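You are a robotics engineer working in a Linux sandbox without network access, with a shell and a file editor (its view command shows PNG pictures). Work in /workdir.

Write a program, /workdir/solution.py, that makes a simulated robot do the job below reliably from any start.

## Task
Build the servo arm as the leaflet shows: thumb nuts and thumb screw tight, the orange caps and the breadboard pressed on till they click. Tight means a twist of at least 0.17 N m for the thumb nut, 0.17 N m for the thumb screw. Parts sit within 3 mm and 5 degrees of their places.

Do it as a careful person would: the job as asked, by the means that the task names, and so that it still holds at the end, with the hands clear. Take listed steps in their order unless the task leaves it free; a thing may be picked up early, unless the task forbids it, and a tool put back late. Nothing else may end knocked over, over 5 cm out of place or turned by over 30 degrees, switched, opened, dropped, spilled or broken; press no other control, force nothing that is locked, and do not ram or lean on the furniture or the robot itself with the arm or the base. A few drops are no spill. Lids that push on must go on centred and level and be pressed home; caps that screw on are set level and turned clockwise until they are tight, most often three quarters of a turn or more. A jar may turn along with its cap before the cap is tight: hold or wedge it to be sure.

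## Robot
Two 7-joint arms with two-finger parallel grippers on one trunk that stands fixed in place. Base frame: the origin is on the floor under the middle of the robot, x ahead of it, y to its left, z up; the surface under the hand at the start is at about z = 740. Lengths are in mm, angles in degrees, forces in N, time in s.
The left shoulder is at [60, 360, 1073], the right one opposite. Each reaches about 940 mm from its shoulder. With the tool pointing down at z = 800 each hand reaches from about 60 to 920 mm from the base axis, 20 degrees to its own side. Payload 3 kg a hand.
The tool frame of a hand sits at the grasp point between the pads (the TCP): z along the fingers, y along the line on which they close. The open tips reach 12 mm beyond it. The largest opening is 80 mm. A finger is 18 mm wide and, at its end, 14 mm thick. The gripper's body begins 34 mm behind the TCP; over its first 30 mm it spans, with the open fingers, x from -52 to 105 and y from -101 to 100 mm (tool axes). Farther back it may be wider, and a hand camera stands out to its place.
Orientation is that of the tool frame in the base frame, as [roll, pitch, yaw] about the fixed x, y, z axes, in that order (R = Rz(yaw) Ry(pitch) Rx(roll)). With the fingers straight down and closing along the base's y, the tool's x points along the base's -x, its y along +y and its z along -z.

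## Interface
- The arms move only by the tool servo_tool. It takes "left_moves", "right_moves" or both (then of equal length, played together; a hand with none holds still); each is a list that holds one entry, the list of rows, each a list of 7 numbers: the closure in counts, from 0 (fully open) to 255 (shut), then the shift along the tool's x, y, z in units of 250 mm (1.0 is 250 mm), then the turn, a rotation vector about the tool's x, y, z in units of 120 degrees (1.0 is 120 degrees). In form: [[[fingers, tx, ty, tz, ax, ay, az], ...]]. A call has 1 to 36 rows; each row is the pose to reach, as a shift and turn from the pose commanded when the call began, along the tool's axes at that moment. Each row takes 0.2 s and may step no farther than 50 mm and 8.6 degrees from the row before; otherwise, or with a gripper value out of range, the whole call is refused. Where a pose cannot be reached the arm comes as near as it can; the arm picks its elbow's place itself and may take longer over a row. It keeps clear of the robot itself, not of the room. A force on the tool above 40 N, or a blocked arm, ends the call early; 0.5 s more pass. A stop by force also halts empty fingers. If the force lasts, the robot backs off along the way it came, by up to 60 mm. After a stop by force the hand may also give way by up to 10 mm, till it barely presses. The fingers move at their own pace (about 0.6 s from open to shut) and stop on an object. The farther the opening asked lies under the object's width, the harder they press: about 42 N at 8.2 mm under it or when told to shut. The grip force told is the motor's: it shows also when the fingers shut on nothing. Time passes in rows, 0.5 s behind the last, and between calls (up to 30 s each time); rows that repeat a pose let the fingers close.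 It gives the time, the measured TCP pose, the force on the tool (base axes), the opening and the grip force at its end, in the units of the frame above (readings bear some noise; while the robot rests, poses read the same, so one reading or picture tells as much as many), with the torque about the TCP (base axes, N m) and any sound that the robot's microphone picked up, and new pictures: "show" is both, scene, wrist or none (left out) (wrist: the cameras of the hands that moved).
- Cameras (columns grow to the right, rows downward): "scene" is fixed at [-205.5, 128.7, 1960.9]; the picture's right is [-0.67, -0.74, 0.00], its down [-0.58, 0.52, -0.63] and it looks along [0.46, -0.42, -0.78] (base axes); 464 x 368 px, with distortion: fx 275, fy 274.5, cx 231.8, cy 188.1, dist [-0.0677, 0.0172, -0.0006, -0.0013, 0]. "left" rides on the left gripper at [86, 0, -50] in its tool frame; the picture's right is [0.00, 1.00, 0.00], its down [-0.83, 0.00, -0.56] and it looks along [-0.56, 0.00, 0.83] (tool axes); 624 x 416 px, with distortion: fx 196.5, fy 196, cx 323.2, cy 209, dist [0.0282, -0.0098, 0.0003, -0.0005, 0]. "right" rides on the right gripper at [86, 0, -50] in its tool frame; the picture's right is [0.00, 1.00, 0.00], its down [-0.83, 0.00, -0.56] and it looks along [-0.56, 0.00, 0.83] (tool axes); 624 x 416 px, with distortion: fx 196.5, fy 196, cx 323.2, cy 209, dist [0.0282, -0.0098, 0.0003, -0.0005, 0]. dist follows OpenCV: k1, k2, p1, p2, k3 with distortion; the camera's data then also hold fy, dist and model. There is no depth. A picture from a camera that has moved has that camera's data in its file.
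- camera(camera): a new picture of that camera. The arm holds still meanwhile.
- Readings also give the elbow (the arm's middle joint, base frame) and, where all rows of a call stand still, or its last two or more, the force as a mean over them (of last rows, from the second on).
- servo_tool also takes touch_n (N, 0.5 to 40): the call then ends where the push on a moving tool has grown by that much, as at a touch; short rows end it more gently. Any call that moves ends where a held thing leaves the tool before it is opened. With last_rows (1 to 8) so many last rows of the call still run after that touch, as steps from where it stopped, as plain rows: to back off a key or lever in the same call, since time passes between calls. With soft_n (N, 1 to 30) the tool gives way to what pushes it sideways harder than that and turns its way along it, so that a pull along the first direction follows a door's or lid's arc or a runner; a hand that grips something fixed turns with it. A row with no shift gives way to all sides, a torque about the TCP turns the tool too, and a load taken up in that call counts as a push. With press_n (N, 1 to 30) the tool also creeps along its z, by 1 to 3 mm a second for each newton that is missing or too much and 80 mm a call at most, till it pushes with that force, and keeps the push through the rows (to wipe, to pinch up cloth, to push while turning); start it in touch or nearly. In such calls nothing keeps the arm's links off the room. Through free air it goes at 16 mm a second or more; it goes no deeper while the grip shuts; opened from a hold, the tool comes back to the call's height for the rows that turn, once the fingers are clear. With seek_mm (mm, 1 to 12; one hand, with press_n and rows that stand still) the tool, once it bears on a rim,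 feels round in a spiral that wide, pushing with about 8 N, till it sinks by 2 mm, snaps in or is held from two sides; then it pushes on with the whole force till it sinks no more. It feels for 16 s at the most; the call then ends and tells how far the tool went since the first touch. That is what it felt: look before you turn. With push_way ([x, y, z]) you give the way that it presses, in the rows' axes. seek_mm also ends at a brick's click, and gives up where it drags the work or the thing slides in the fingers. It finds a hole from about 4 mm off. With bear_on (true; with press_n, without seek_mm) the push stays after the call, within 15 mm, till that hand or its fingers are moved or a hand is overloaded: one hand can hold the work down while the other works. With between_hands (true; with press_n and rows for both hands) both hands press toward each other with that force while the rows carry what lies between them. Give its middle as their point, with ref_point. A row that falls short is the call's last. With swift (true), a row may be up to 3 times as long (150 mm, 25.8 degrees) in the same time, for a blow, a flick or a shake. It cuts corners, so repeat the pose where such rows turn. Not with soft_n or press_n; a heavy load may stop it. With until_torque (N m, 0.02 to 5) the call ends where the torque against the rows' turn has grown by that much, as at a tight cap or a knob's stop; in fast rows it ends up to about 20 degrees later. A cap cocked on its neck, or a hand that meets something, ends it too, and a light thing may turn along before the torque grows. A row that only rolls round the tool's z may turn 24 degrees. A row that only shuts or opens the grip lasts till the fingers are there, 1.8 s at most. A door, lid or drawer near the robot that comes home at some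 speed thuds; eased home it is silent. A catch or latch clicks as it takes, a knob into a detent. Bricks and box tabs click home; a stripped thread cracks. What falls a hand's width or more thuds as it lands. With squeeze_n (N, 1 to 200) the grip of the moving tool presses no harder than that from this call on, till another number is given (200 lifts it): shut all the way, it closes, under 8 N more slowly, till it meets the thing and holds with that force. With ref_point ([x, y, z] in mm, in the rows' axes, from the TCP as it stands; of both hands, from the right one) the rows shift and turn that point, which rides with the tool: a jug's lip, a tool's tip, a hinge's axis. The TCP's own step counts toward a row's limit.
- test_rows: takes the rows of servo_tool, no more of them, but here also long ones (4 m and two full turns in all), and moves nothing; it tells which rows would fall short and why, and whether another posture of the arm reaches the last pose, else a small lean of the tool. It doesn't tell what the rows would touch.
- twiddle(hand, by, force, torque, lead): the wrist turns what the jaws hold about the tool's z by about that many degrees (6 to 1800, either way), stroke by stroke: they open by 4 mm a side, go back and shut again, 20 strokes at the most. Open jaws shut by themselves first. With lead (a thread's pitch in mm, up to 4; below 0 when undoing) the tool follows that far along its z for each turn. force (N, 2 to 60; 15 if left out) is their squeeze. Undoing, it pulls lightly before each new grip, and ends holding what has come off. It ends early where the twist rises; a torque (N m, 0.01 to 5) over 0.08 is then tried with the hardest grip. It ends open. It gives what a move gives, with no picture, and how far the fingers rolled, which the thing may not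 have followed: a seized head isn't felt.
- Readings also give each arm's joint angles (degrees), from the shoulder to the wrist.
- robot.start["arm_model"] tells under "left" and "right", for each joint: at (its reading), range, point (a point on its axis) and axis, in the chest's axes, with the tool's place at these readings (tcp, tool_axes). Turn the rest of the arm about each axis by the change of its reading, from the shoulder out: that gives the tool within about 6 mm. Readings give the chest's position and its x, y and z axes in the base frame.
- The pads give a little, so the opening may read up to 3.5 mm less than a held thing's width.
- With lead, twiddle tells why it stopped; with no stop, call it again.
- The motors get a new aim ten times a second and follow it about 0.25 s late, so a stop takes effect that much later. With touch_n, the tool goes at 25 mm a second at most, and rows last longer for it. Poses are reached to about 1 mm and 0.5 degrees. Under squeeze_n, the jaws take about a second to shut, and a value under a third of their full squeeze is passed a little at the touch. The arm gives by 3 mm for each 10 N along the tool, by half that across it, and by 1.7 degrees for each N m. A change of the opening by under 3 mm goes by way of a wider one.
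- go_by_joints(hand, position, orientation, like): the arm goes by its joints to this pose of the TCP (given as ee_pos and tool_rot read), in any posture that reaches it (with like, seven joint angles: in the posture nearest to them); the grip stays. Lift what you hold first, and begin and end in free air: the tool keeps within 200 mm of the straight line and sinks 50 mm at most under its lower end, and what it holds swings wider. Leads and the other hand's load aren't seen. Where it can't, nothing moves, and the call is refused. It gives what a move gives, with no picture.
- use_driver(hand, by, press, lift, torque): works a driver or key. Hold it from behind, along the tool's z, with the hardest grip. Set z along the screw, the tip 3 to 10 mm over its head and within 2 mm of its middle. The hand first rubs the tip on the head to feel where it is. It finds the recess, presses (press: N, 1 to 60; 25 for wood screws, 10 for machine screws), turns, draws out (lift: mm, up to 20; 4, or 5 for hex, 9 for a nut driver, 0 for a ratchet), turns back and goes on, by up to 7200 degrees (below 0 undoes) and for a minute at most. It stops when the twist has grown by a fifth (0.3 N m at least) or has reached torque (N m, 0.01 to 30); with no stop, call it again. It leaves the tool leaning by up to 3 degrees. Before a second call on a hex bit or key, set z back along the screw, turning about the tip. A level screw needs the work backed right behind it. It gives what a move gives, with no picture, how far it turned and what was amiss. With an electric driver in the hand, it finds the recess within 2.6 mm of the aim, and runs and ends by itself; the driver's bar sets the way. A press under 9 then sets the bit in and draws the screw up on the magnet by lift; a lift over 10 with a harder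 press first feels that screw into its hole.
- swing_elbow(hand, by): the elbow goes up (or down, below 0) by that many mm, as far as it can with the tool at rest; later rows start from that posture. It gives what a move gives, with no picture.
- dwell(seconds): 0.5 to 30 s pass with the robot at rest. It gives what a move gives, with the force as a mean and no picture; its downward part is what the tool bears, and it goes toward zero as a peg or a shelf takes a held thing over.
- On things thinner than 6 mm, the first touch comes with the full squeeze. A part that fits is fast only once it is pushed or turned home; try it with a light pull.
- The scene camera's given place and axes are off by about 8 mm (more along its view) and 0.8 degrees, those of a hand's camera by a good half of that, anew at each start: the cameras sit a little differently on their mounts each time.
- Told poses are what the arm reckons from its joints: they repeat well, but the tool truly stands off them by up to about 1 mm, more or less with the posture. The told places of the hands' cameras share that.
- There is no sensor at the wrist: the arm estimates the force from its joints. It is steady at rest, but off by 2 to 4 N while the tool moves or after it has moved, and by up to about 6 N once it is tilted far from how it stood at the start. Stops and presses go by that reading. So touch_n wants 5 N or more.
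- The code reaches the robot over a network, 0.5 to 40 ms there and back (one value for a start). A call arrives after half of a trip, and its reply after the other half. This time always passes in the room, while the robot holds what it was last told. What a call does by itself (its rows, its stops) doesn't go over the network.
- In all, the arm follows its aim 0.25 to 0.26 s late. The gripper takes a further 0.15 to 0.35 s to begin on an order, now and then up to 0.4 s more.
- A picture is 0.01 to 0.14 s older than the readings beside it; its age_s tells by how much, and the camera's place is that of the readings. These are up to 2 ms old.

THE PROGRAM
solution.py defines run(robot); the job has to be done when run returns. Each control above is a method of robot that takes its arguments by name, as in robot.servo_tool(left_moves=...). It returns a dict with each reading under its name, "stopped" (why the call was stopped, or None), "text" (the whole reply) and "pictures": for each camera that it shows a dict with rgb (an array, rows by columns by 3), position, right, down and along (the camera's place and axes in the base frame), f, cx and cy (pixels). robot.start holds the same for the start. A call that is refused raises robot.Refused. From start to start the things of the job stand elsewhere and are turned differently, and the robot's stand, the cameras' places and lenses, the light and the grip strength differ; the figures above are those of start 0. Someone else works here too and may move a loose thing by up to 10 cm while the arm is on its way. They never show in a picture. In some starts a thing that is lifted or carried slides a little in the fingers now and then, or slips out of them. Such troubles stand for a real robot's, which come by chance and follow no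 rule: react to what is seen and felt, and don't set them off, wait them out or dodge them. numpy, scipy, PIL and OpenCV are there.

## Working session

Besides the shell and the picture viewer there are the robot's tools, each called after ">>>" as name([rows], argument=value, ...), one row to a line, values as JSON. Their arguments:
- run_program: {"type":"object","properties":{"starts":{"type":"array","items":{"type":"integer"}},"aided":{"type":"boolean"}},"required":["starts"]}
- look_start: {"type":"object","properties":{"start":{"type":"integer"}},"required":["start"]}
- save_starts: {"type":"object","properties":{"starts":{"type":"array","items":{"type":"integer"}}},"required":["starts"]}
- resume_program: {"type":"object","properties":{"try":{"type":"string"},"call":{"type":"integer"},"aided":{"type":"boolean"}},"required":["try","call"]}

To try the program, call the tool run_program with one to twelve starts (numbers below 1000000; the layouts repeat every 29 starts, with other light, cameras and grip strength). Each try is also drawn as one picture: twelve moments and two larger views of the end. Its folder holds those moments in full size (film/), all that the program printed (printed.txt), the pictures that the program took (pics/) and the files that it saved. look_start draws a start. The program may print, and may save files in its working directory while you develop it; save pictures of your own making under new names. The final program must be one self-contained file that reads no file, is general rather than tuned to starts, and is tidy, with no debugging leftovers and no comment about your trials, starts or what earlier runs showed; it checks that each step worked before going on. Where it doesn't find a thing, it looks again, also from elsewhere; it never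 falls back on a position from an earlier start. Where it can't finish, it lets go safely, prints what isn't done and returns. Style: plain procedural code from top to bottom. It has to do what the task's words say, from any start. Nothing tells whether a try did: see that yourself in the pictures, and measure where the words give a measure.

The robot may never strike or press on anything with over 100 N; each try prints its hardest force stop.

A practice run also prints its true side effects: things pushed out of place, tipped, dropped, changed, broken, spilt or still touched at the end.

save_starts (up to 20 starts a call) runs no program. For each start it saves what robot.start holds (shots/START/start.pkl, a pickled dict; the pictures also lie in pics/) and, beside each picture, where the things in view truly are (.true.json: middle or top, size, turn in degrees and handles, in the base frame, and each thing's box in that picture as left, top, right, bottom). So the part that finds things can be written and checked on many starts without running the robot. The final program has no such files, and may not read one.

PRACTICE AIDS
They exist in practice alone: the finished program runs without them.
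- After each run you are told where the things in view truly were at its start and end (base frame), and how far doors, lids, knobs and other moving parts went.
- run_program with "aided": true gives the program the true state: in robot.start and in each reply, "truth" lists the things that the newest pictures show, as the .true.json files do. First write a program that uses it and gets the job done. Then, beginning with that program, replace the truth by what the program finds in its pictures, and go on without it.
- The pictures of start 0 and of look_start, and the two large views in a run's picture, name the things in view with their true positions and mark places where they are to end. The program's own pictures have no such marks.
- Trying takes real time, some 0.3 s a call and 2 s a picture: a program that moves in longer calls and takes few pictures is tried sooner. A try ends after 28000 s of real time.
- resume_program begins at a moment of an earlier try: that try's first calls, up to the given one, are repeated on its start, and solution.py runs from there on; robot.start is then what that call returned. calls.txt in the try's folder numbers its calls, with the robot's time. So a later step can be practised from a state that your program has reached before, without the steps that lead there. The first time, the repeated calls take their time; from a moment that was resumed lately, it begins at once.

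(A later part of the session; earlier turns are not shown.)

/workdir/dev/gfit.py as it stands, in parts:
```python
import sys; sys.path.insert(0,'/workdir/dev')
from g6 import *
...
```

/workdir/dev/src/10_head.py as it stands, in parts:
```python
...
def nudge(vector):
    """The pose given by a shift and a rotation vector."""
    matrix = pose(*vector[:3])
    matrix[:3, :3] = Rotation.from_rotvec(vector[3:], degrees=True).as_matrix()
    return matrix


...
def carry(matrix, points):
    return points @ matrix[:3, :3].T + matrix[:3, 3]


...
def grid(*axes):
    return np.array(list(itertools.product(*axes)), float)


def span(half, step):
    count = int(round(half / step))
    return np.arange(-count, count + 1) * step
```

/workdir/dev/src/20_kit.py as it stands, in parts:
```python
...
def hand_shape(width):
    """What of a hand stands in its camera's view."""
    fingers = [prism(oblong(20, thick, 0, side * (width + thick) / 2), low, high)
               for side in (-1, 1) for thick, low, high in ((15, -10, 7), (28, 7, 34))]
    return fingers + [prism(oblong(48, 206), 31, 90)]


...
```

>>> run_program(starts=[0,3,7,12,17,22,24,27], aided=true)

```text
start 0: the program ran to its end; ended at 33 s after 27 calls; force stops 0; side effects: none; picture: runs/009_start0/film.png
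truly, at the start (base frame, mm): fibreboard arm base middle [790.0, -25.0, 778.0], turned -90.0 degrees; counterweight middle [762.0, 201.0, 759.0], turned -90.0 degrees; spacer sleeve middle [620.0, 197.0, 761.0], turned -90.0 degrees; counterweight middle [848.0, 205.0, 759.0], turned -90.0 degrees; spacer sleeve middle [688.0, 250.0, 761.0], turned -90.0 degrees; black servo mount middle [690.0, 60.0, 759.0], turned -90.0 degrees; pan servo middle [689.0, 175.0, 771.0], turned -98.0 degrees; silver servo clamp middle [690.0, -80.0, 761.0], turned -90.0 degrees; glide post middle [765.0, 267.0, 775.0], turned -90.0 degrees; servo horn middle [620.0, -183.0, 757.0], turned -70.0 degrees; arm boom middle [620.0, -44.0, 772.0], turned -90.0 degrees; claw servo middle [687.0, -185.0, 764.0], turned -80.0 degrees; left claw finger middle [828.0, -270.0, 756.0], turned -90.0 degrees; right claw finger middle [767.0, -270.0, 756.0], turned -90.0 degrees; claw cover middle [695.0, -303.0, 759.0], turned -90.0 degrees; thumb nut middle [618.0, 90.0, 756.0], turned -90.0 degrees
truly, at the end (base frame, mm): fibreboard arm base middle [790.0, -25.0, 778.0], turned -90.0 degrees; counterweight middle [762.0, 201.0, 759.0], turned -90.0 degrees; counterweight middle [848.0, 205.0, 759.0], turned -90.0 degrees; black servo mount middle [690.0, 60.0, 759.0], turned -90.0 degrees; pan servo middle [689.0, 175.0, 771.0], turned -98.0 degrees; silver servo clamp middle [690.0, -80.0, 761.0], turned -90.0 degrees; glide post middle [765.0, 267.0, 775.0], turned -90.0 degrees; servo horn middle [620.0, -183.0, 757.0], turned -70.0 degrees; arm boom middle [620.0, -44.0, 772.0], turned -90.0 degrees; claw servo middle [687.0, -185.0, 764.0], turned -80.0 degrees; left claw finger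 middle [828.0, -270.0, 756.0], turned -90.0 degrees; right claw finger middle [767.0, -270.0, 756.0], turned -90.0 degrees; claw cover middle [695.0, -303.0, 759.0], turned -90.0 degrees; thumb nut middle [618.0, 90.0, 756.0], turned -90.0 degrees; thumb nut middle [622.0, 146.0, 756.0], turned -90.0 degrees; controller breadboard middle [625.0, 261.0, 763.0], turned -82.0 degrees

start 3: the program ran to its end; ended at 32 s after 27 calls; force stops 0; side effects: none; picture: runs/009_start3/film.png
truly, at the start (base frame, mm): fibreboard arm base middle [794.0, -11.0, 778.0], turned -90.0 degrees; counterweight middle [767.0, 215.0, 759.0], turned -90.0 degrees; spacer sleeve middle [625.0, 212.0, 761.0], turned -90.0 degrees; counterweight middle [853.0, 219.0, 759.0], turned -90.0 degrees; spacer sleeve middle [693.0, 265.0, 761.0], turned -90.0 degrees; black servo mount middle [694.0, 75.0, 759.0], turned -90.0 degrees; pan servo middle [694.0, 190.0, 771.0], turned -98.0 degrees; silver servo clamp middle [694.0, -65.0, 761.0], turned -90.0 degrees; glide post middle [770.0, 281.0, 775.0], turned -90.0 degrees; servo horn middle [623.0, -168.0, 757.0], turned -70.0 degrees; arm boom middle [624.0, -29.0, 772.0], turned -90.0 degrees; claw servo middle [690.0, -170.0, 764.0], turned -80.0 degrees; left claw finger middle [831.0, -255.0, 756.0], turned -90.0 degrees; right claw finger middle [770.0, -255.0, 756.0], turned -90.0 degrees; claw cover middle [698.0, -288.0, 759.0], turned -90.0 degrees; thumb nut middle [622.0, 105.0, 756.0], turned -90.0 degrees
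truly, at the end (base frame, mm): fibreboard arm base middle [794.0, -11.0, 778.0], turned -90.0 degrees; counterweight middle [767.0, 215.0, 759.0], turned -90.0 degrees; spacer sleeve middle [625.0, 212.0, 761.0], turned -90.0 degrees; counterweight middle [853.0, 219.0, 759.0], turned -90.0 degrees; spacer sleeve middle [693.0, 265.0, 761.0], turned -90.0 degrees; black servo mount middle [694.0, 75.0, 759.0], turned -90.0 degrees; pan servo middle [694.0, 190.0, 771.0], turned -98.0 degrees; silver servo clamp middle [694.0, -65.0, 761.0], turned -90.0 degrees; glide post middle [770.0, 281.0, 775.0], turned -90.0 degrees; servo horn middle [623.0, -168.0, 757.0], turned -70.0 degrees; arm boom middle [624.0, -29.0, 772.0], turned -90.0 degrees; claw servo middle [690.0, -170.0, 764.0], turned -80.0 degrees; left claw finger middle [831.0, -255.0, 756.0], turned -90.0 degrees; right claw finger middle [770.0, -255.0, 756.0], turned -90.0 degrees; claw cover middle [698.0, -288.0, 759.0], turned -90.0 degrees; thumb nut middle [622.0, 105.0, 756.0], turned -90.0 degrees

start 7: the program ran to its end; ended at 32 s after 27 calls; force stops 0; side effects: none; picture: runs/009_start7/film.png
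truly, at the start (base frame, mm): fibreboard arm base middle [790.0, -25.0, 778.0], turned -90.0 degrees; counterweight middle [762.0, 201.0, 759.0], turned -90.0 degrees; spacer sleeve middle [620.0, 197.0, 761.0], turned -90.0 degrees; counterweight middle [848.0, 205.0, 759.0], turned -90.0 degrees; spacer sleeve middle [688.0, 250.0, 761.0], turned -90.0 degrees; black servo mount middle [690.0, 60.0, 759.0], turned -90.0 degrees; pan servo middle [689.0, 175.0, 771.0], turned -98.0 degrees; silver servo clamp middle [690.0, -80.0, 761.0], turned -90.0 degrees; glide post middle [765.0, 267.0, 775.0], turned -90.0 degrees; servo horn middle [620.0, -183.0, 757.0], turned -70.0 degrees; arm boom middle [620.0, -44.0, 772.0], turned -90.0 degrees; claw servo middle [687.0, -185.0, 764.0], turned -80.0 degrees; left claw finger middle [828.0, -270.0, 756.0], turned -90.0 degrees; right claw finger middle [767.0, -270.0, 756.0], turned -90.0 degrees; claw cover middle [695.0, -303.0, 759.0], turned -90.0 degrees; thumb nut middle [618.0, 90.0, 756.0], turned -90.0 degrees
truly, at the end (base frame, mm): fibreboard arm base middle [790.0, -25.0, 778.0], turned -90.0 degrees; counterweight middle [762.0, 201.0, 759.0], turned -90.0 degrees; counterweight middle [848.0, 205.0, 759.0], turned -90.0 degrees; black servo mount middle [690.0, 60.0, 759.0], turned -90.0 degrees; pan servo middle [689.0, 175.0, 771.0], turned -98.0 degrees; silver servo clamp middle [690.0, -80.0, 761.0], turned -90.0 degrees; glide post middle [765.0, 267.0, 775.0], turned -90.0 degrees; servo horn middle [620.0, -183.0, 757.0], turned -70.0 degrees; arm boom middle [620.0, -44.0, 772.0], turned -90.0 degrees; claw servo middle [687.0, -185.0, 764.0], turned -80.0 degrees; left claw finger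 middle [828.0, -270.0, 756.0], turned -90.0 degrees; right claw finger middle [767.0, -270.0, 756.0], turned -90.0 degrees; claw cover middle [695.0, -303.0, 759.0], turned -90.0 degrees; thumb nut middle [618.0, 90.0, 756.0], turned -90.0 degrees; thumb nut middle [622.0, 146.0, 756.0], turned -90.0 degrees; controller breadboard middle [625.0, 261.0, 763.0], turned -82.0 degrees

start 12: the program ran to its end; ended at 33 s after 27 calls; force stops 0; side effects: none; picture: runs/009_start12/film.png
truly, at the start (base frame, mm): fibreboard arm base middle [790.0, -25.0, 778.0], turned -90.0 degrees; counterweight middle [762.0, 201.0, 759.0], turned -90.0 degrees; spacer sleeve middle [620.0, 197.0, 761.0], turned -90.0 degrees; counterweight middle [848.0, 205.0, 759.0], turned -90.0 degrees; spacer sleeve middle [688.0, 250.0, 761.0], turned -90.0 degrees; black servo mount middle [690.0, 60.0, 759.0], turned -90.0 degrees; pan servo middle [689.0, 175.0, 771.0], turned -98.0 degrees; silver servo clamp middle [690.0, -80.0, 761.0], turned -90.0 degrees; glide post middle [765.0, 267.0, 775.0], turned -90.0 degrees; servo horn middle [620.0, -183.0, 757.0], turned -70.0 degrees; arm boom middle [620.0, -44.0, 772.0], turned -90.0 degrees; claw servo middle [687.0, -185.0, 764.0], turned -80.0 degrees; left claw finger middle [828.0, -270.0, 756.0], turned -90.0 degrees; right claw finger middle [767.0, -270.0, 756.0], turned -90.0 degrees; claw cover middle [695.0, -303.0, 759.0], turned -90.0 degrees; thumb nut middle [618.0, 90.0, 756.0], turned -90.0 degrees
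truly, at the end (base frame, mm): fibreboard arm base middle [790.0, -25.0, 778.0], turned -90.0 degrees; counterweight middle [762.0, 201.0, 759.0], turned -90.0 degrees; counterweight middle [848.0, 205.0, 759.0], turned -90.0 degrees; black servo mount middle [690.0, 60.0, 759.0], turned -90.0 degrees; pan servo middle [689.0, 175.0, 771.0], turned -98.0 degrees; silver servo clamp middle [690.0, -80.0, 761.0], turned -90.0 degrees; glide post middle [765.0, 267.0, 775.0], turned -90.0 degrees; servo horn middle [620.0, -183.0, 757.0], turned -70.0 degrees; arm boom middle [620.0, -44.0, 772.0], turned -90.0 degrees; claw servo middle [687.0, -185.0, 764.0], turned -80.0 degrees; left claw finger middle [828.0, -270.0, 756.0], turned -90.0 degrees; right claw finger middle [767.0, -270.0, 756.0], turned -90.0 degrees; claw cover middle [695.0, -303.0, 759.0], turned -90.0 degrees; thumb nut middle [618.0, 90.0, 756.0], turned -90.0 degrees; controller breadboard middle [625.0, 261.0, 763.0], turned -82.0 degrees; thumb screw middle [620.0, -245.0, 766.0], turned -90.0 degrees

start 17: the program ran to its end; ended at 37 s after 27 calls; force stops 0; side effects: none; picture: runs/009_start17/film.png
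truly, at the start (base frame, mm): fibreboard arm base middle [791.0, -32.0, 778.0], turned -91.0 degrees; counterweight middle [766.0, 194.0, 759.0], turned -91.0 degrees; spacer sleeve middle [624.0, 192.0, 761.0], turned -91.0 degrees; counterweight middle [852.0, 197.0, 759.0], turned -91.0 degrees; spacer sleeve middle [693.0, 244.0, 761.0], turned -91.0 degrees; black servo mount middle [692.0, 54.0, 759.0], turned -91.0 degrees; pan servo middle [693.0, 169.0, 771.0], turned -99.0 degrees; silver servo clamp middle [691.0, -86.0, 761.0], turned -91.0 degrees; glide post middle [770.0, 260.0, 775.0], turned -91.0 degrees; servo horn middle [619.0, -188.0, 757.0], turned -71.0 degrees; arm boom middle [621.0, -49.0, 772.0], turned -91.0 degrees; claw servo middle [686.0, -191.0, 764.0], turned -81.0 degrees; left claw finger middle [827.0, -277.0, 756.0], turned -91.0 degrees; right claw finger middle [766.0, -276.0, 756.0], turned -91.0 degrees; claw cover middle [693.0, -309.0, 759.0], turned -91.0 degrees; thumb nut middle [621.0, 85.0, 756.0], turned -91.0 degrees
truly, at the end (base frame, mm): fibreboard arm base middle [791.0, -32.0, 778.0], turned -91.0 degrees; counterweight middle [766.0, 194.0, 759.0], turned -91.0 degrees; counterweight middle [852.0, 197.0, 759.0], turned -91.0 degrees; black servo mount middle [692.0, 54.0, 759.0], turned -91.0 degrees; pan servo middle [693.0, 169.0, 771.0], turned -99.0 degrees; silver servo clamp middle [691.0, -86.0, 761.0], turned -91.0 degrees; glide post middle [770.0, 260.0, 775.0], turned -91.0 degrees; servo horn middle [619.0, -188.0, 757.0], turned -71.0 degrees; arm boom middle [621.0, -49.0, 772.0], turned -91.0 degrees; claw servo middle [686.0, -191.0, 764.0], turned -81.0 degrees; left claw finger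 middle [827.0, -277.0, 756.0], turned -91.0 degrees; right claw finger middle [766.0, -276.0, 756.0], turned -91.0 degrees; claw cover middle [693.0, -309.0, 759.0], turned -91.0 degrees; thumb nut middle [621.0, 85.0, 756.0], turned -91.0 degrees; controller breadboard middle [630.0, 256.0, 763.0], turned -83.0 degrees; thumb screw middle [619.0, -250.0, 766.0], turned -91.0 degrees

start 22: the program ran to its end; ended at 34 s after 27 calls; force stops 0; side effects: none; picture: runs/009_start22/film.png
truly, at the start (base frame, mm): fibreboard arm base middle [790.0, -25.0, 778.0], turned -90.0 degrees; counterweight middle [762.0, 201.0, 759.0], turned -90.0 degrees; spacer sleeve middle [620.0, 197.0, 761.0], turned -90.0 degrees; counterweight middle [848.0, 205.0, 759.0], turned -90.0 degrees; spacer sleeve middle [688.0, 250.0, 761.0], turned -90.0 degrees; black servo mount middle [690.0, 60.0, 759.0], turned -90.0 degrees; pan servo middle [689.0, 175.0, 771.0], turned -98.0 degrees; silver servo clamp middle [690.0, -80.0, 761.0], turned -90.0 degrees; glide post middle [765.0, 267.0, 775.0], turned -90.0 degrees; servo horn middle [620.0, -183.0, 757.0], turned -70.0 degrees; arm boom middle [620.0, -44.0, 772.0], turned -90.0 degrees; claw servo middle [687.0, -185.0, 764.0], turned -80.0 degrees; left claw finger middle [828.0, -270.0, 756.0], turned -90.0 degrees; right claw finger middle [767.0, -270.0, 756.0], turned -90.0 degrees; claw cover middle [695.0, -303.0, 759.0], turned -90.0 degrees; thumb nut middle [618.0, 90.0, 756.0], turned -90.0 degrees
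truly, at the end (base frame, mm): fibreboard arm base middle [790.0, -25.0, 778.0], turned -90.0 degrees; counterweight middle [762.0, 201.0, 759.0], turned -90.0 degrees; spacer sleeve middle [620.0, 197.0, 761.0], turned -90.0 degrees; counterweight middle [848.0, 205.0, 759.0], turned -90.0 degrees; spacer sleeve middle [688.0, 250.0, 761.0], turned -90.0 degrees; black servo mount middle [690.0, 60.0, 759.0], turned -90.0 degrees; pan servo middle [689.0, 175.0, 771.0], turned -98.0 degrees; silver servo clamp middle [690.0, -80.0, 761.0], turned -90.0 degrees; glide post middle [765.0, 267.0, 775.0], turned -90.0 degrees; servo horn middle [620.0, -183.0, 757.0], turned -70.0 degrees; arm boom middle [620.0, -44.0, 772.0], turned -90.0 degrees; claw servo middle [687.0, -185.0, 764.0], turned -80.0 degrees; left claw finger middle [828.0, -270.0, 756.0], turned -90.0 degrees; right claw finger middle [767.0, -270.0, 756.0], turned -90.0 degrees; claw cover middle [695.0, -303.0, 759.0], turned -90.0 degrees; thumb nut middle [618.0, 90.0, 756.0], turned -90.0 degrees

start 24: the program ran to its end; ended at 33 s after 27 calls; force stops 0; side effects: none; picture: runs/009_start24/film.png
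truly, at the start (base frame, mm): fibreboard arm base middle [795.0, -3.0, 778.0], turned -89.0 degrees; counterweight middle [763.0, 223.0, 759.0], turned -89.0 degrees; spacer sleeve middle [621.0, 217.0, 761.0], turned -89.0 degrees; counterweight middle [849.0, 228.0, 759.0], turned -89.0 degrees; spacer sleeve middle [689.0, 271.0, 761.0], turned -89.0 degrees; black servo mount middle [693.0, 81.0, 759.0], turned -89.0 degrees; pan servo middle [691.0, 196.0, 771.0], turned -97.0 degrees; silver servo clamp middle [696.0, -59.0, 761.0], turned -89.0 degrees; glide post middle [765.0, 289.0, 775.0], turned -89.0 degrees; servo horn middle [627.0, -163.0, 757.0], turned -69.0 degrees; arm boom middle [625.0, -24.0, 772.0], turned -89.0 degrees; claw servo middle [694.0, -164.0, 764.0], turned -79.0 degrees; left claw finger middle [837.0, -246.0, 756.0], turned -89.0 degrees; right claw finger middle [776.0, -247.0, 756.0], turned -89.0 degrees; claw cover middle [704.0, -282.0, 759.0], turned -89.0 degrees; thumb nut middle [621.0, 110.0, 756.0], turned -89.0 degrees
truly, at the end (base frame, mm): fibreboard arm base middle [795.0, -3.0, 778.0], turned -89.0 degrees; counterweight middle [763.0, 223.0, 759.0], turned -89.0 degrees; counterweight middle [849.0, 228.0, 759.0], turned -89.0 degrees; spacer sleeve middle [689.0, 271.0, 761.0], turned -89.0 degrees; black servo mount middle [693.0, 81.0, 759.0], turned -89.0 degrees; pan servo middle [691.0, 196.0, 771.0], turned -97.0 degrees; silver servo clamp middle [696.0, -59.0, 761.0], turned -89.0 degrees; glide post middle [765.0, 289.0, 775.0], turned -89.0 degrees; servo horn middle [627.0, -163.0, 757.0], turned -69.0 degrees; arm boom middle [625.0, -24.0, 772.0], turned -89.0 degrees; claw servo middle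 [694.0, -164.0, 764.0], turned -79.0 degrees; left claw finger middle [837.0, -246.0, 756.0], turned -89.0 degrees; right claw finger middle [776.0, -247.0, 756.0], turned -89.0 degrees; claw cover middle [704.0, -282.0, 759.0], turned -89.0 degrees; thumb nut middle [621.0, 110.0, 756.0], turned -89.0 degrees; thumb nut middle [624.0, 166.0, 756.0], turned -89.0 degrees

start 27: the program ran to its end; ended at 33 s after 27 calls; force stops 0; side effects: none; picture: runs/009_start27/film.png
truly, at the start (base frame, mm): fibreboard arm base middle [790.0, -25.0, 778.0], turned -90.0 degrees; counterweight middle [762.0, 201.0, 759.0], turned -90.0 degrees; spacer sleeve middle [620.0, 197.0, 761.0], turned -90.0 degrees; counterweight middle [848.0, 205.0, 759.0], turned -90.0 degrees; spacer sleeve middle [688.0, 250.0, 761.0], turned -90.0 degrees; black servo mount middle [690.0, 60.0, 759.0], turned -90.0 degrees; pan servo middle [689.0, 175.0, 771.0], turned -98.0 degrees; silver servo clamp middle [690.0, -80.0, 761.0], turned -90.0 degrees; glide post middle [765.0, 267.0, 775.0], turned -90.0 degrees; servo horn middle [620.0, -183.0, 757.0], turned -70.0 degrees; arm boom middle [620.0, -44.0, 772.0], turned -90.0 degrees; claw servo middle [687.0, -185.0, 764.0], turned -80.0 degrees; left claw finger middle [828.0, -270.0, 756.0], turned -90.0 degrees; right claw finger middle [767.0, -270.0, 756.0], turned -90.0 degrees; claw cover middle [695.0, -303.0, 759.0], turned -90.0 degrees; thumb nut middle [618.0, 90.0, 756.0], turned -90.0 degrees
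truly, at the end (base frame, mm): fibreboard arm base middle [790.0, -25.0, 778.0], turned -90.0 degrees; counterweight middle [762.0, 201.0, 759.0], turned -90.0 degrees; counterweight middle [848.0, 205.0, 759.0], turned -90.0 degrees; black servo mount middle [690.0, 60.0, 759.0], turned -90.0 degrees; pan servo middle [689.0, 175.0, 771.0], turned -98.0 degrees; silver servo clamp middle [690.0, -80.0, 761.0], turned -90.0 degrees; glide post middle [765.0, 267.0, 775.0], turned -90.0 degrees; servo horn middle [620.0, -183.0, 757.0], turned -70.0 degrees; arm boom middle [620.0, -44.0, 772.0], turned -90.0 degrees; claw servo middle [687.0, -185.0, 764.0], turned -80.0 degrees; left claw finger middle [828.0, -270.0, 756.0], turned -90.0 degrees; right claw finger middle [767.0, -270.0, 756.0], turned -90.0 degrees; claw cover middle [695.0, -303.0, 759.0], turned -90.0 degrees; thumb nut middle [618.0, 90.0, 756.0], turned -90.0 degrees; controller breadboard middle [625.0, 261.0, 763.0], turned -82.0 degrees; thumb screw middle [620.0, -245.0, 766.0], turned -90.0 degrees
```

```bash
ls /workdir/runs; cat /workdir/runs/*_start27/calls.txt | head -20
```

```text
002_start1
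004_start0
005_start0
006_start0
007_start0
008_start0
009_start0
009_start12
009_start17
009_start22
009_start24
009_start27
009_start3
009_start7
1 1.4 s servo_tool
2 3.1 s servo_tool
3 3.1 s camera
4 4.4 s servo_tool
5 4.5 s camera
6 7.6 s servo_tool
7 7.6 s camera
8 9.0 s servo_tool
9 9.0 s camera
10 12.1 s servo_tool
11 12.2 s camera
12 13.7 s servo_tool
13 13.7 s camera
14 16.6 s servo_tool
15 18.5 s servo_tool
16 18.6 s camera
17 19.9 s servo_tool
18 19.9 s camera
19 23.1 s servo_tool
20 23.1 s camera
```

```bash
cd /workdir/dev/src; cat > 30_see.py <<'E'

# ------------------------------------------------------------------ pictures

def prepare(picture, hand, place):
    """Readies a picture taken by `hand` from the hand pose `place`."""
    image = cv2.GaussianBlur(picture['rgb'].astype(np.float32), (0, 0), 0.6)
    lens = [picture[key] for key in ('f', 'fy', 'cx', 'cy')] + list(picture['dist'])
    return dict(image=image, field=edge_field(image), lens=lens, hand=hand, place=place,
                shape=hand_shape(reading[hand + '_gripper_width']))


def edge_field(image):
    """How the edges of an image run, whatever their contrast: twice their angle, as a complex number."""
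    dx = cv2.Sobel(image, cv2.CV_32F, 1, 0) / 8
    dy = cv2.Sobel(image, cv2.CV_32F, 0, 1) / 8
    slope = dx + 1j * dy
    return ((slope ** 2).sum(2) / ((abs(slope) ** 2).sum(2) + 30)).astype(np.complex64)


def camera_of(picture):
    return picture['place'] @ mounts[picture['hand']]


def project(picture, points):
    fx, fy, cx, cy, k1, k2, p1, p2, k3 = picture['lens']
    seen = carry(inv(camera_of(picture)), points)
    ray = (seen[..., 0] + 1j * seen[..., 1]) / np.maximum(seen[..., 2], 1)
    r2 = np.minimum(abs(ray) ** 2, 4.5)
    skew = p2 + 1j * p1
    ray = ray * (1 + k1 * r2 + k2 * r2 ** 2 + k3 * r2 ** 3) + 2 * skew * r2 + np.conj(skew) * ray ** 2 * (r2 < 4.5)
    return fx * ray.real + cx + 1j * (fy * ray.imag + cy)


def sample(image, pixels, how=cv2.INTER_LINEAR):
    if np.iscomplexobj(image):
        return sample(image.view(np.float32).reshape(*image.shape, 2), pixels, how) @ np.array([1, 1j], np.complex64)
    return cv2.remap(image, pixels.real.astype(np.float32), pixels.imag.astype(np.float32), how)


def hidden(solid, points, eye):
    """Which points a prism hides from the eye, all in the prism's frame."""
    start = points @ solid['faces'][:, :3].T + solid['faces'][:, 3] + 0.1
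    rate = (eye - points) @ solid['faces'][:, :3].T
    share = -start / np.where(abs(rate) < 1e-9, 1e-9, rate)
    return np.where(rate < 0, share, 0).max(1) < np.where(rate < 0, 1, share).min(1)


def in_sight(picture, points, others):
    """Which points lie in the picture, and behind neither the hand nor any of the other parts."""
    height, width = picture['field'].shape
    pixels = project(picture, points)
    clear = (abs(pixels.real - width / 2) < width / 2 - 6) & (abs(pixels.imag - height / 2) < height / 2 - 6)
    eye = camera_of(picture)[:3, 3]
    screens = [(picture['shape'], picture['place'])] + [(SHAPES[part['kind']], part['pose']) for part in others]
    for shape, place in screens:
        local, local_eye = carry(inv(place), points), carry(inv(place), eye)
        for solid in shape:
            low = np.r_[solid['outline'].min(0), solid['low']]
            high = np.r_[solid['outline'].max(0), solid['high']]
            near = clear & (np.maximum(local, local_eye) > low).all(1) & (np.minimum(local, local_eye) < high).all(1)
            if near.any():
                clear[near] = ~hidden(solid, local[near], local_eye)
    return clear


def sighting(picture, kind, place, movers=(), others=()):
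    """The edges that a picture should show of a part. `movers` are the (key, frame) pairs that may shift it."""
    edges = EDGES[kind]
    eye = carry(inv(place), camera_of(picture)[:3, 3])
    first, second = (((eye - edges[:, :3]) * edges[:, k:k + 3]).sum(1) > 0 for k in (6, 9))
    keep = np.where(edges[:, 5] == 1, first != second, first | second)
    for k, solid in enumerate(SHAPES[kind]):
        keep &= (edges[:, 12] == k) | ~hidden(solid, edges[:, :3], eye)
    points, ways = carry(place, edges[keep, :3]), edges[keep, 3:6] @ place[:3, :3].T
    keep = in_sight(picture, points, others)
    return dict(picture=picture, points=points[keep], ways=ways[keep], movers=list(movers))


def motion(movers, shifts):
    """The motion, in the room's frame, that shifts give to a sighting with these movers."""
    total = np.eye(4)
    for key, frame in movers:
        if key in shifts:
            total = total @ frame @ nudge(shifts[key]) @ inv(frame)
    return total


def outline_in_picture(seen, shifts):
    """A sighting's points, their pixels, the edges' normals there, and pixels per mm along the edges."""
    points = carry(motion(seen['movers'], shifts), seen['points'])
    pixels = project(seen['picture'], points)
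    along = (project(seen['picture'], points + 0.01 * seen['ways']) - pixels) / 0.01
    return points, pixels, 1j * along / abs(along), abs(along)


def nearest_edges(picture, pixels, normals, window):
    """How far along each normal the picture's edge lies, and how strong it is."""
    steps = span(window + 1, 0.5)
    profile = sum(sample(picture['image'], pixels[:, None] + normals[:, None] * (steps + side), cv2.INTER_CUBIC)
                  for side in (-0.7j, 0.7j)) / 2
    slope = norm(profile[:, 2:] - profile[:, :-2], axis=2)
    before, here, after = slope[:, :-2], slope[:, 1:-1], slope[:, 2:]
    merit = (here >= after) * (here > before) * np.sqrt(here) * np.exp(-1.4 * (steps[2:-2] / window) ** 2)
    best = np.arange(len(pixels)), merit.argmax(1)
    bend = np.minimum(before[best] - 2 * here[best] + after[best], -1e-6)
    offsets = steps[2:-2][best[1]] + np.clip(0.25 * (before[best] - after[best]) / bend, -0.5, 0.5)
    return offsets, here[best] * (merit[best] > 0)


def fit(sightings, slack, shifts=(), windows=(3.5, 3, 2.5, 2, 1.5, 1.5)):
    """The shifts that lay the sightings on their pictures' edges; `slack` is how far each is likely to go."""
    keys = list(slack)
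    spread = np.maximum(np.concatenate([slack[key] for key in keys]), 1e-3)
    start = np.concatenate([dict(shifts).get(key, np.zeros(6)) for key in keys])
    now = start.copy()
    for window in windows:
        shifts = dict(zip(keys, now.reshape(-1, 6)))
        matrix, vector = np.diag(spread ** -2.0), (start - now) / spread ** 2
        for seen in sightings:
            if len(seen['points']) < 5:
                continue
            points, pixels, normals, scale = outline_in_picture(seen, shifts)
            offsets, strength = nearest_edges(seen['picture'], pixels, normals, window)
            weights = np.clip((strength - 3) / 15, 0, 1) * np.minimum(scale / 1.5, 1) / (2 + 32 * (offsets / window) ** 2)
            pull = np.stack([((project(seen['picture'], points + 0.01 * axis) - pixels) / normals).real / 0.01
                             for axis in np.eye(3)], 1)
            rates = np.zeros((len(points), len(now)))
            for key, frame in seen['movers']:
                k = 6 * keys.index(key)
                rates[:, k:k + 3] = pull @ frame[:3, :3]
                rates[:, k + 3:k + 6] = np.radians(np.cross(points - frame[:3, 3], pull)) @ frame[:3, :3]
            matrix += rates.T @ (rates * weights[:, None])
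            vector += rates.T @ (offsets * weights)
        now = now + np.linalg.solve(matrix, vector)
    return dict(zip(keys, now.reshape(-1, 6)))


def sweep(sightings, key, trials):
    """Of many trial shifts of one mover, the one with which the sightings suit their pictures best."""
    turns = Rotation.from_rotvec(trials[:, 3:], degrees=True).as_matrix()
    merit, count = np.zeros(len(trials)), 1
    for seen in sightings:
        if len(seen['points']) < 5:
            continue
        frame = dict(seen['movers'])[key]
        every = 1 + len(seen['points']) // 150
        points, _, normals, _ = (values[::every] for values in outline_in_picture(seen, {}))
        moved = carry(frame, carry(inv(frame), points) @ turns.transpose(0, 2, 1) + trials[:, None, :3])
        merit += every * (sample(seen['picture']['field'], project(seen['picture'], moved)) @ normals ** -2).real
        count += len(seen['points'])
    return trials[np.argmax(merit / count - 0.002 * norm(trials, axis=1))]


def support(sightings, shifts):
    """The share of the sightings' edges that the pictures bear out."""
    hits = [np.zeros(5)]
    for seen in sightings:
        if len(seen['points']) >= 5:
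            _, pixels, normals, _ = outline_in_picture(seen, shifts)
            offsets, strength = nearest_edges(seen['picture'], pixels, normals, 1.5)
            agree = (sample(seen['picture']['field'], pixels[:, None])[:, 0] / normals ** 2).real
            hits.append((abs(offsets) < 0.8) & (strength > 4) & (agree > 0.1))
    return np.concatenate(hits).mean()

E
cat > /workdir/dev/mk.sh <<'E'
#!/bin/bash
cat /workdir/dev/src/[0-9]*.py > /workdir/dev/core.py
E
chmod +x /workdir/dev/mk.sh; /workdir/dev/mk.sh
cat > /workdir/dev/dv.py <<'E'
import sys; sys.path.insert(0,'/workdir/dev')
import core as C, numpy as np, cv2, pickle
from core import *
np.set_printoptions(precision=2,suppress=True,linewidth=200)
FLIP=np.diag([-1.,1,-1,1])
def load_survey(s,run='009'):
    S=pickle.load(open(f'/workdir/runs/{run}_start{s}/shots.pkl','rb')); C.reading={'left_gripper_width':80,'right_gripper_width':80}; C.mounts={}; P=[]; T={}
    for p in S:
        H=np.eye(4); H[:3,:3]=p['R']; H[:3,3]=p['tcp']; H=H@FLIP
        cam=np.eye(4); cam[:3,:3]=np.array([p['right'],p['down'],p['along']]).T; cam[:3,3]=p['position']
        C.mounts.setdefault(p['cam'],inv(H)@cam); q=prepare(p,p['cam'],H); q['tag']=p['tag']; P.append(q)
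        for t in p['truth'] or []: T[(t['name'],round(t['centre'][0]/20),round(t['centre'][1]/20))]=t
    return P,list(T.values())
def overlay(pic,sights,shifts,s=3,crop=None,gain=1.0):
    im=cv2.resize(np.clip(255*(pic['image']/255*gain)**0.75,0,255).astype(np.uint8),None,fx=s,fy=s,interpolation=cv2.INTER_CUBIC)
    for seen in sights:
        if seen['picture'] is not pic or len(seen['points'])<5: continue
        _,px,n,_=outline_in_picture(seen,shifts); d,st=nearest_edges(pic,px,n,1.5)
        for p,dd,ss in zip(px,d,st): cv2.circle(im,(int((p.real+.5)*s),int((p.imag+.5)*s)),1,(0,255,0) if abs(dd)<.8 and ss>4 else (255,0,0),-1)
    if crop: x0,y0,x1,y1=crop; im=im[y0*s:y1*s,x0*s:x1*s]
    return im[::-1,::-1]
def save(n,im): cv2.imwrite('/workdir/view/'+n,np.ascontiguousarray(im[:,:,::-1]))
E
cd /workdir; cat > /tmp/a.py <<'E'
import sys; sys.path.insert(0,'/workdir/dev')
from dv import *
ims=[]
for s in (0,3,7,12,17,22,24,27):
    P,T=load_survey(s)
    if s==12: print([t for t in T if 'screw' in t['name'] or 'cap' in t['name'] or 'bread' in t['name']])
    for h in ('left','right'):
        Q=[p for p in P if p['hand']==h]
        m=dict(Q[0],place=np.eye(4),shape=[]); m['image']=np.mean([p['image'] for p in Q],0); m['field']=edge_field(m['image'])
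        cam=C.mounts[h]
        se=sighting(m,'pads',np.eye(4),[('m',np.eye(4))])
        t=sweep([se],'m',grid(span(10,1),span(8,1),span(12,1),[0],[0],[0]))
        sh=fit([se],{'m':[3,3,3,.4,.4,.4]},{'m':t})
        print(s,h,t[:3],sh['m'],support([se],sh),(inv(nudge(sh['m']))@cam)[:3,3])
        if s in(0,17): ims.append(overlay(m,[se],sh,4,(170,225,480,335)))
save('m.png',np.vstack(ims))
E
python /tmp/a.py
```

```text
0 left [  1.  -2. -11.] [  0.77  -1.6  -11.01   0.32   0.04  -0.22] 0.5286624203821656 [-86.22   0.41  60.45]
0 right [-5. -4. -3.] [-4.58 -3.81 -3.18  0.12  0.   -0.13] 0.4840764331210191 [-81.83   3.2   53.47]
3 left [ 6. -3. -7.] [ 6.35 -3.06 -6.71  0.07  0.   -0.04] 0.4840764331210191 [-90.94   2.16  55.56]
3 right [ 2.  0. -1.] [ 1.9   0.14 -0.7   0.05  0.01 -0.04] 0.5159235668789809 [-88.41  -0.66  50.69]
7 left [ 5.  0. -7.] [ 5.4   0.1  -7.13  0.1   0.01 -0.09] 0.49044585987261147 [-90.39  -1.19  56.37]
7 right [-6.  0.  0.] [-5.85 -0.09 -0.2   0.19  0.04 -0.12] 0.5031847133757962 [-80.5   -0.42  50.1 ]
[{'name': 'controller breadboard', 'centre': [625.0, 261.0, 763.0], 'size': [47.0, 35.0, 29.0], 'yaw': -82.0, 'tilt': 0, 'foot_top_z': [749.0, 778.0]}, {'name': 'thumb screw', 'centre': [620.0, -245.0, 766.0], 'size': [25.0, 25.0, 31.0], 'yaw': -90.0, 'tilt': 0, 'foot_top_z': [751.0, 782.0]}, {'name': 'push cap', 'centre': [688.0, -243.0, 755.0], 'size': [14.0, 14.0, 12.0], 'yaw': -90.0, 'tilt': 0, 'foot_top_z': [749.0, 761.0]}]
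12 left [ 6.  1. -3.] [ 6.2   0.84 -3.29 -0.16  0.    0.12] 0.5668789808917197 [-91.71  -2.15  52.49]
12 right [-1.  0.  2.] [-0.65 -0.04  1.68 -0.03 -0.01  0.01] 0.47770700636942676 [-86.14  -0.52  48.23]
17 left [-2. -3. -3.] [-2.66 -3.18 -2.49 -0.15 -0.    0.13] 0.46496815286624205 [-84.54   2.33  51.7 ]
17 right [ 1.  2. -1.] [ 1.    2.07 -1.02  0.27  0.03 -0.18] 0.46496815286624205 [-87.52  -2.06  51.19]
22 left [ 2.  2. -5.] [ 1.66  1.84 -5.33 -0.04  0.01  0.03] 0.554140127388535 [-87.18  -0.69  54.51]
22 right [ 6.  0. -7.] [ 5.7   0.05 -6.85 -0.2  -0.01  0.13] 0.5159235668789809 [-91.5    0.12  56.76]
24 left [-3.  3. -4.] [-3.37  3.13 -4.19 -0.04  0.01  0.06] 0.5031847133757962 [-84.24  -3.37  53.98]
24 right [-7. -2.  3.] [-6.42 -1.84  2.6   0.12  0.   -0.12] 0.5222929936305732 [-80.2    2.02  47.35]
27 left [ 0. -7. -9.] [ 0.64 -7.04 -9.39 -0.04  0.03  0.02] 0.4840764331210191 [-88.06   7.83  58.46]
27 right [ 0.  1. -1.] [ 0.01  0.69 -0.86  0.22 -0.01 -0.17] 0.4713375796178344 [-86.    -0.3   51.08]
```

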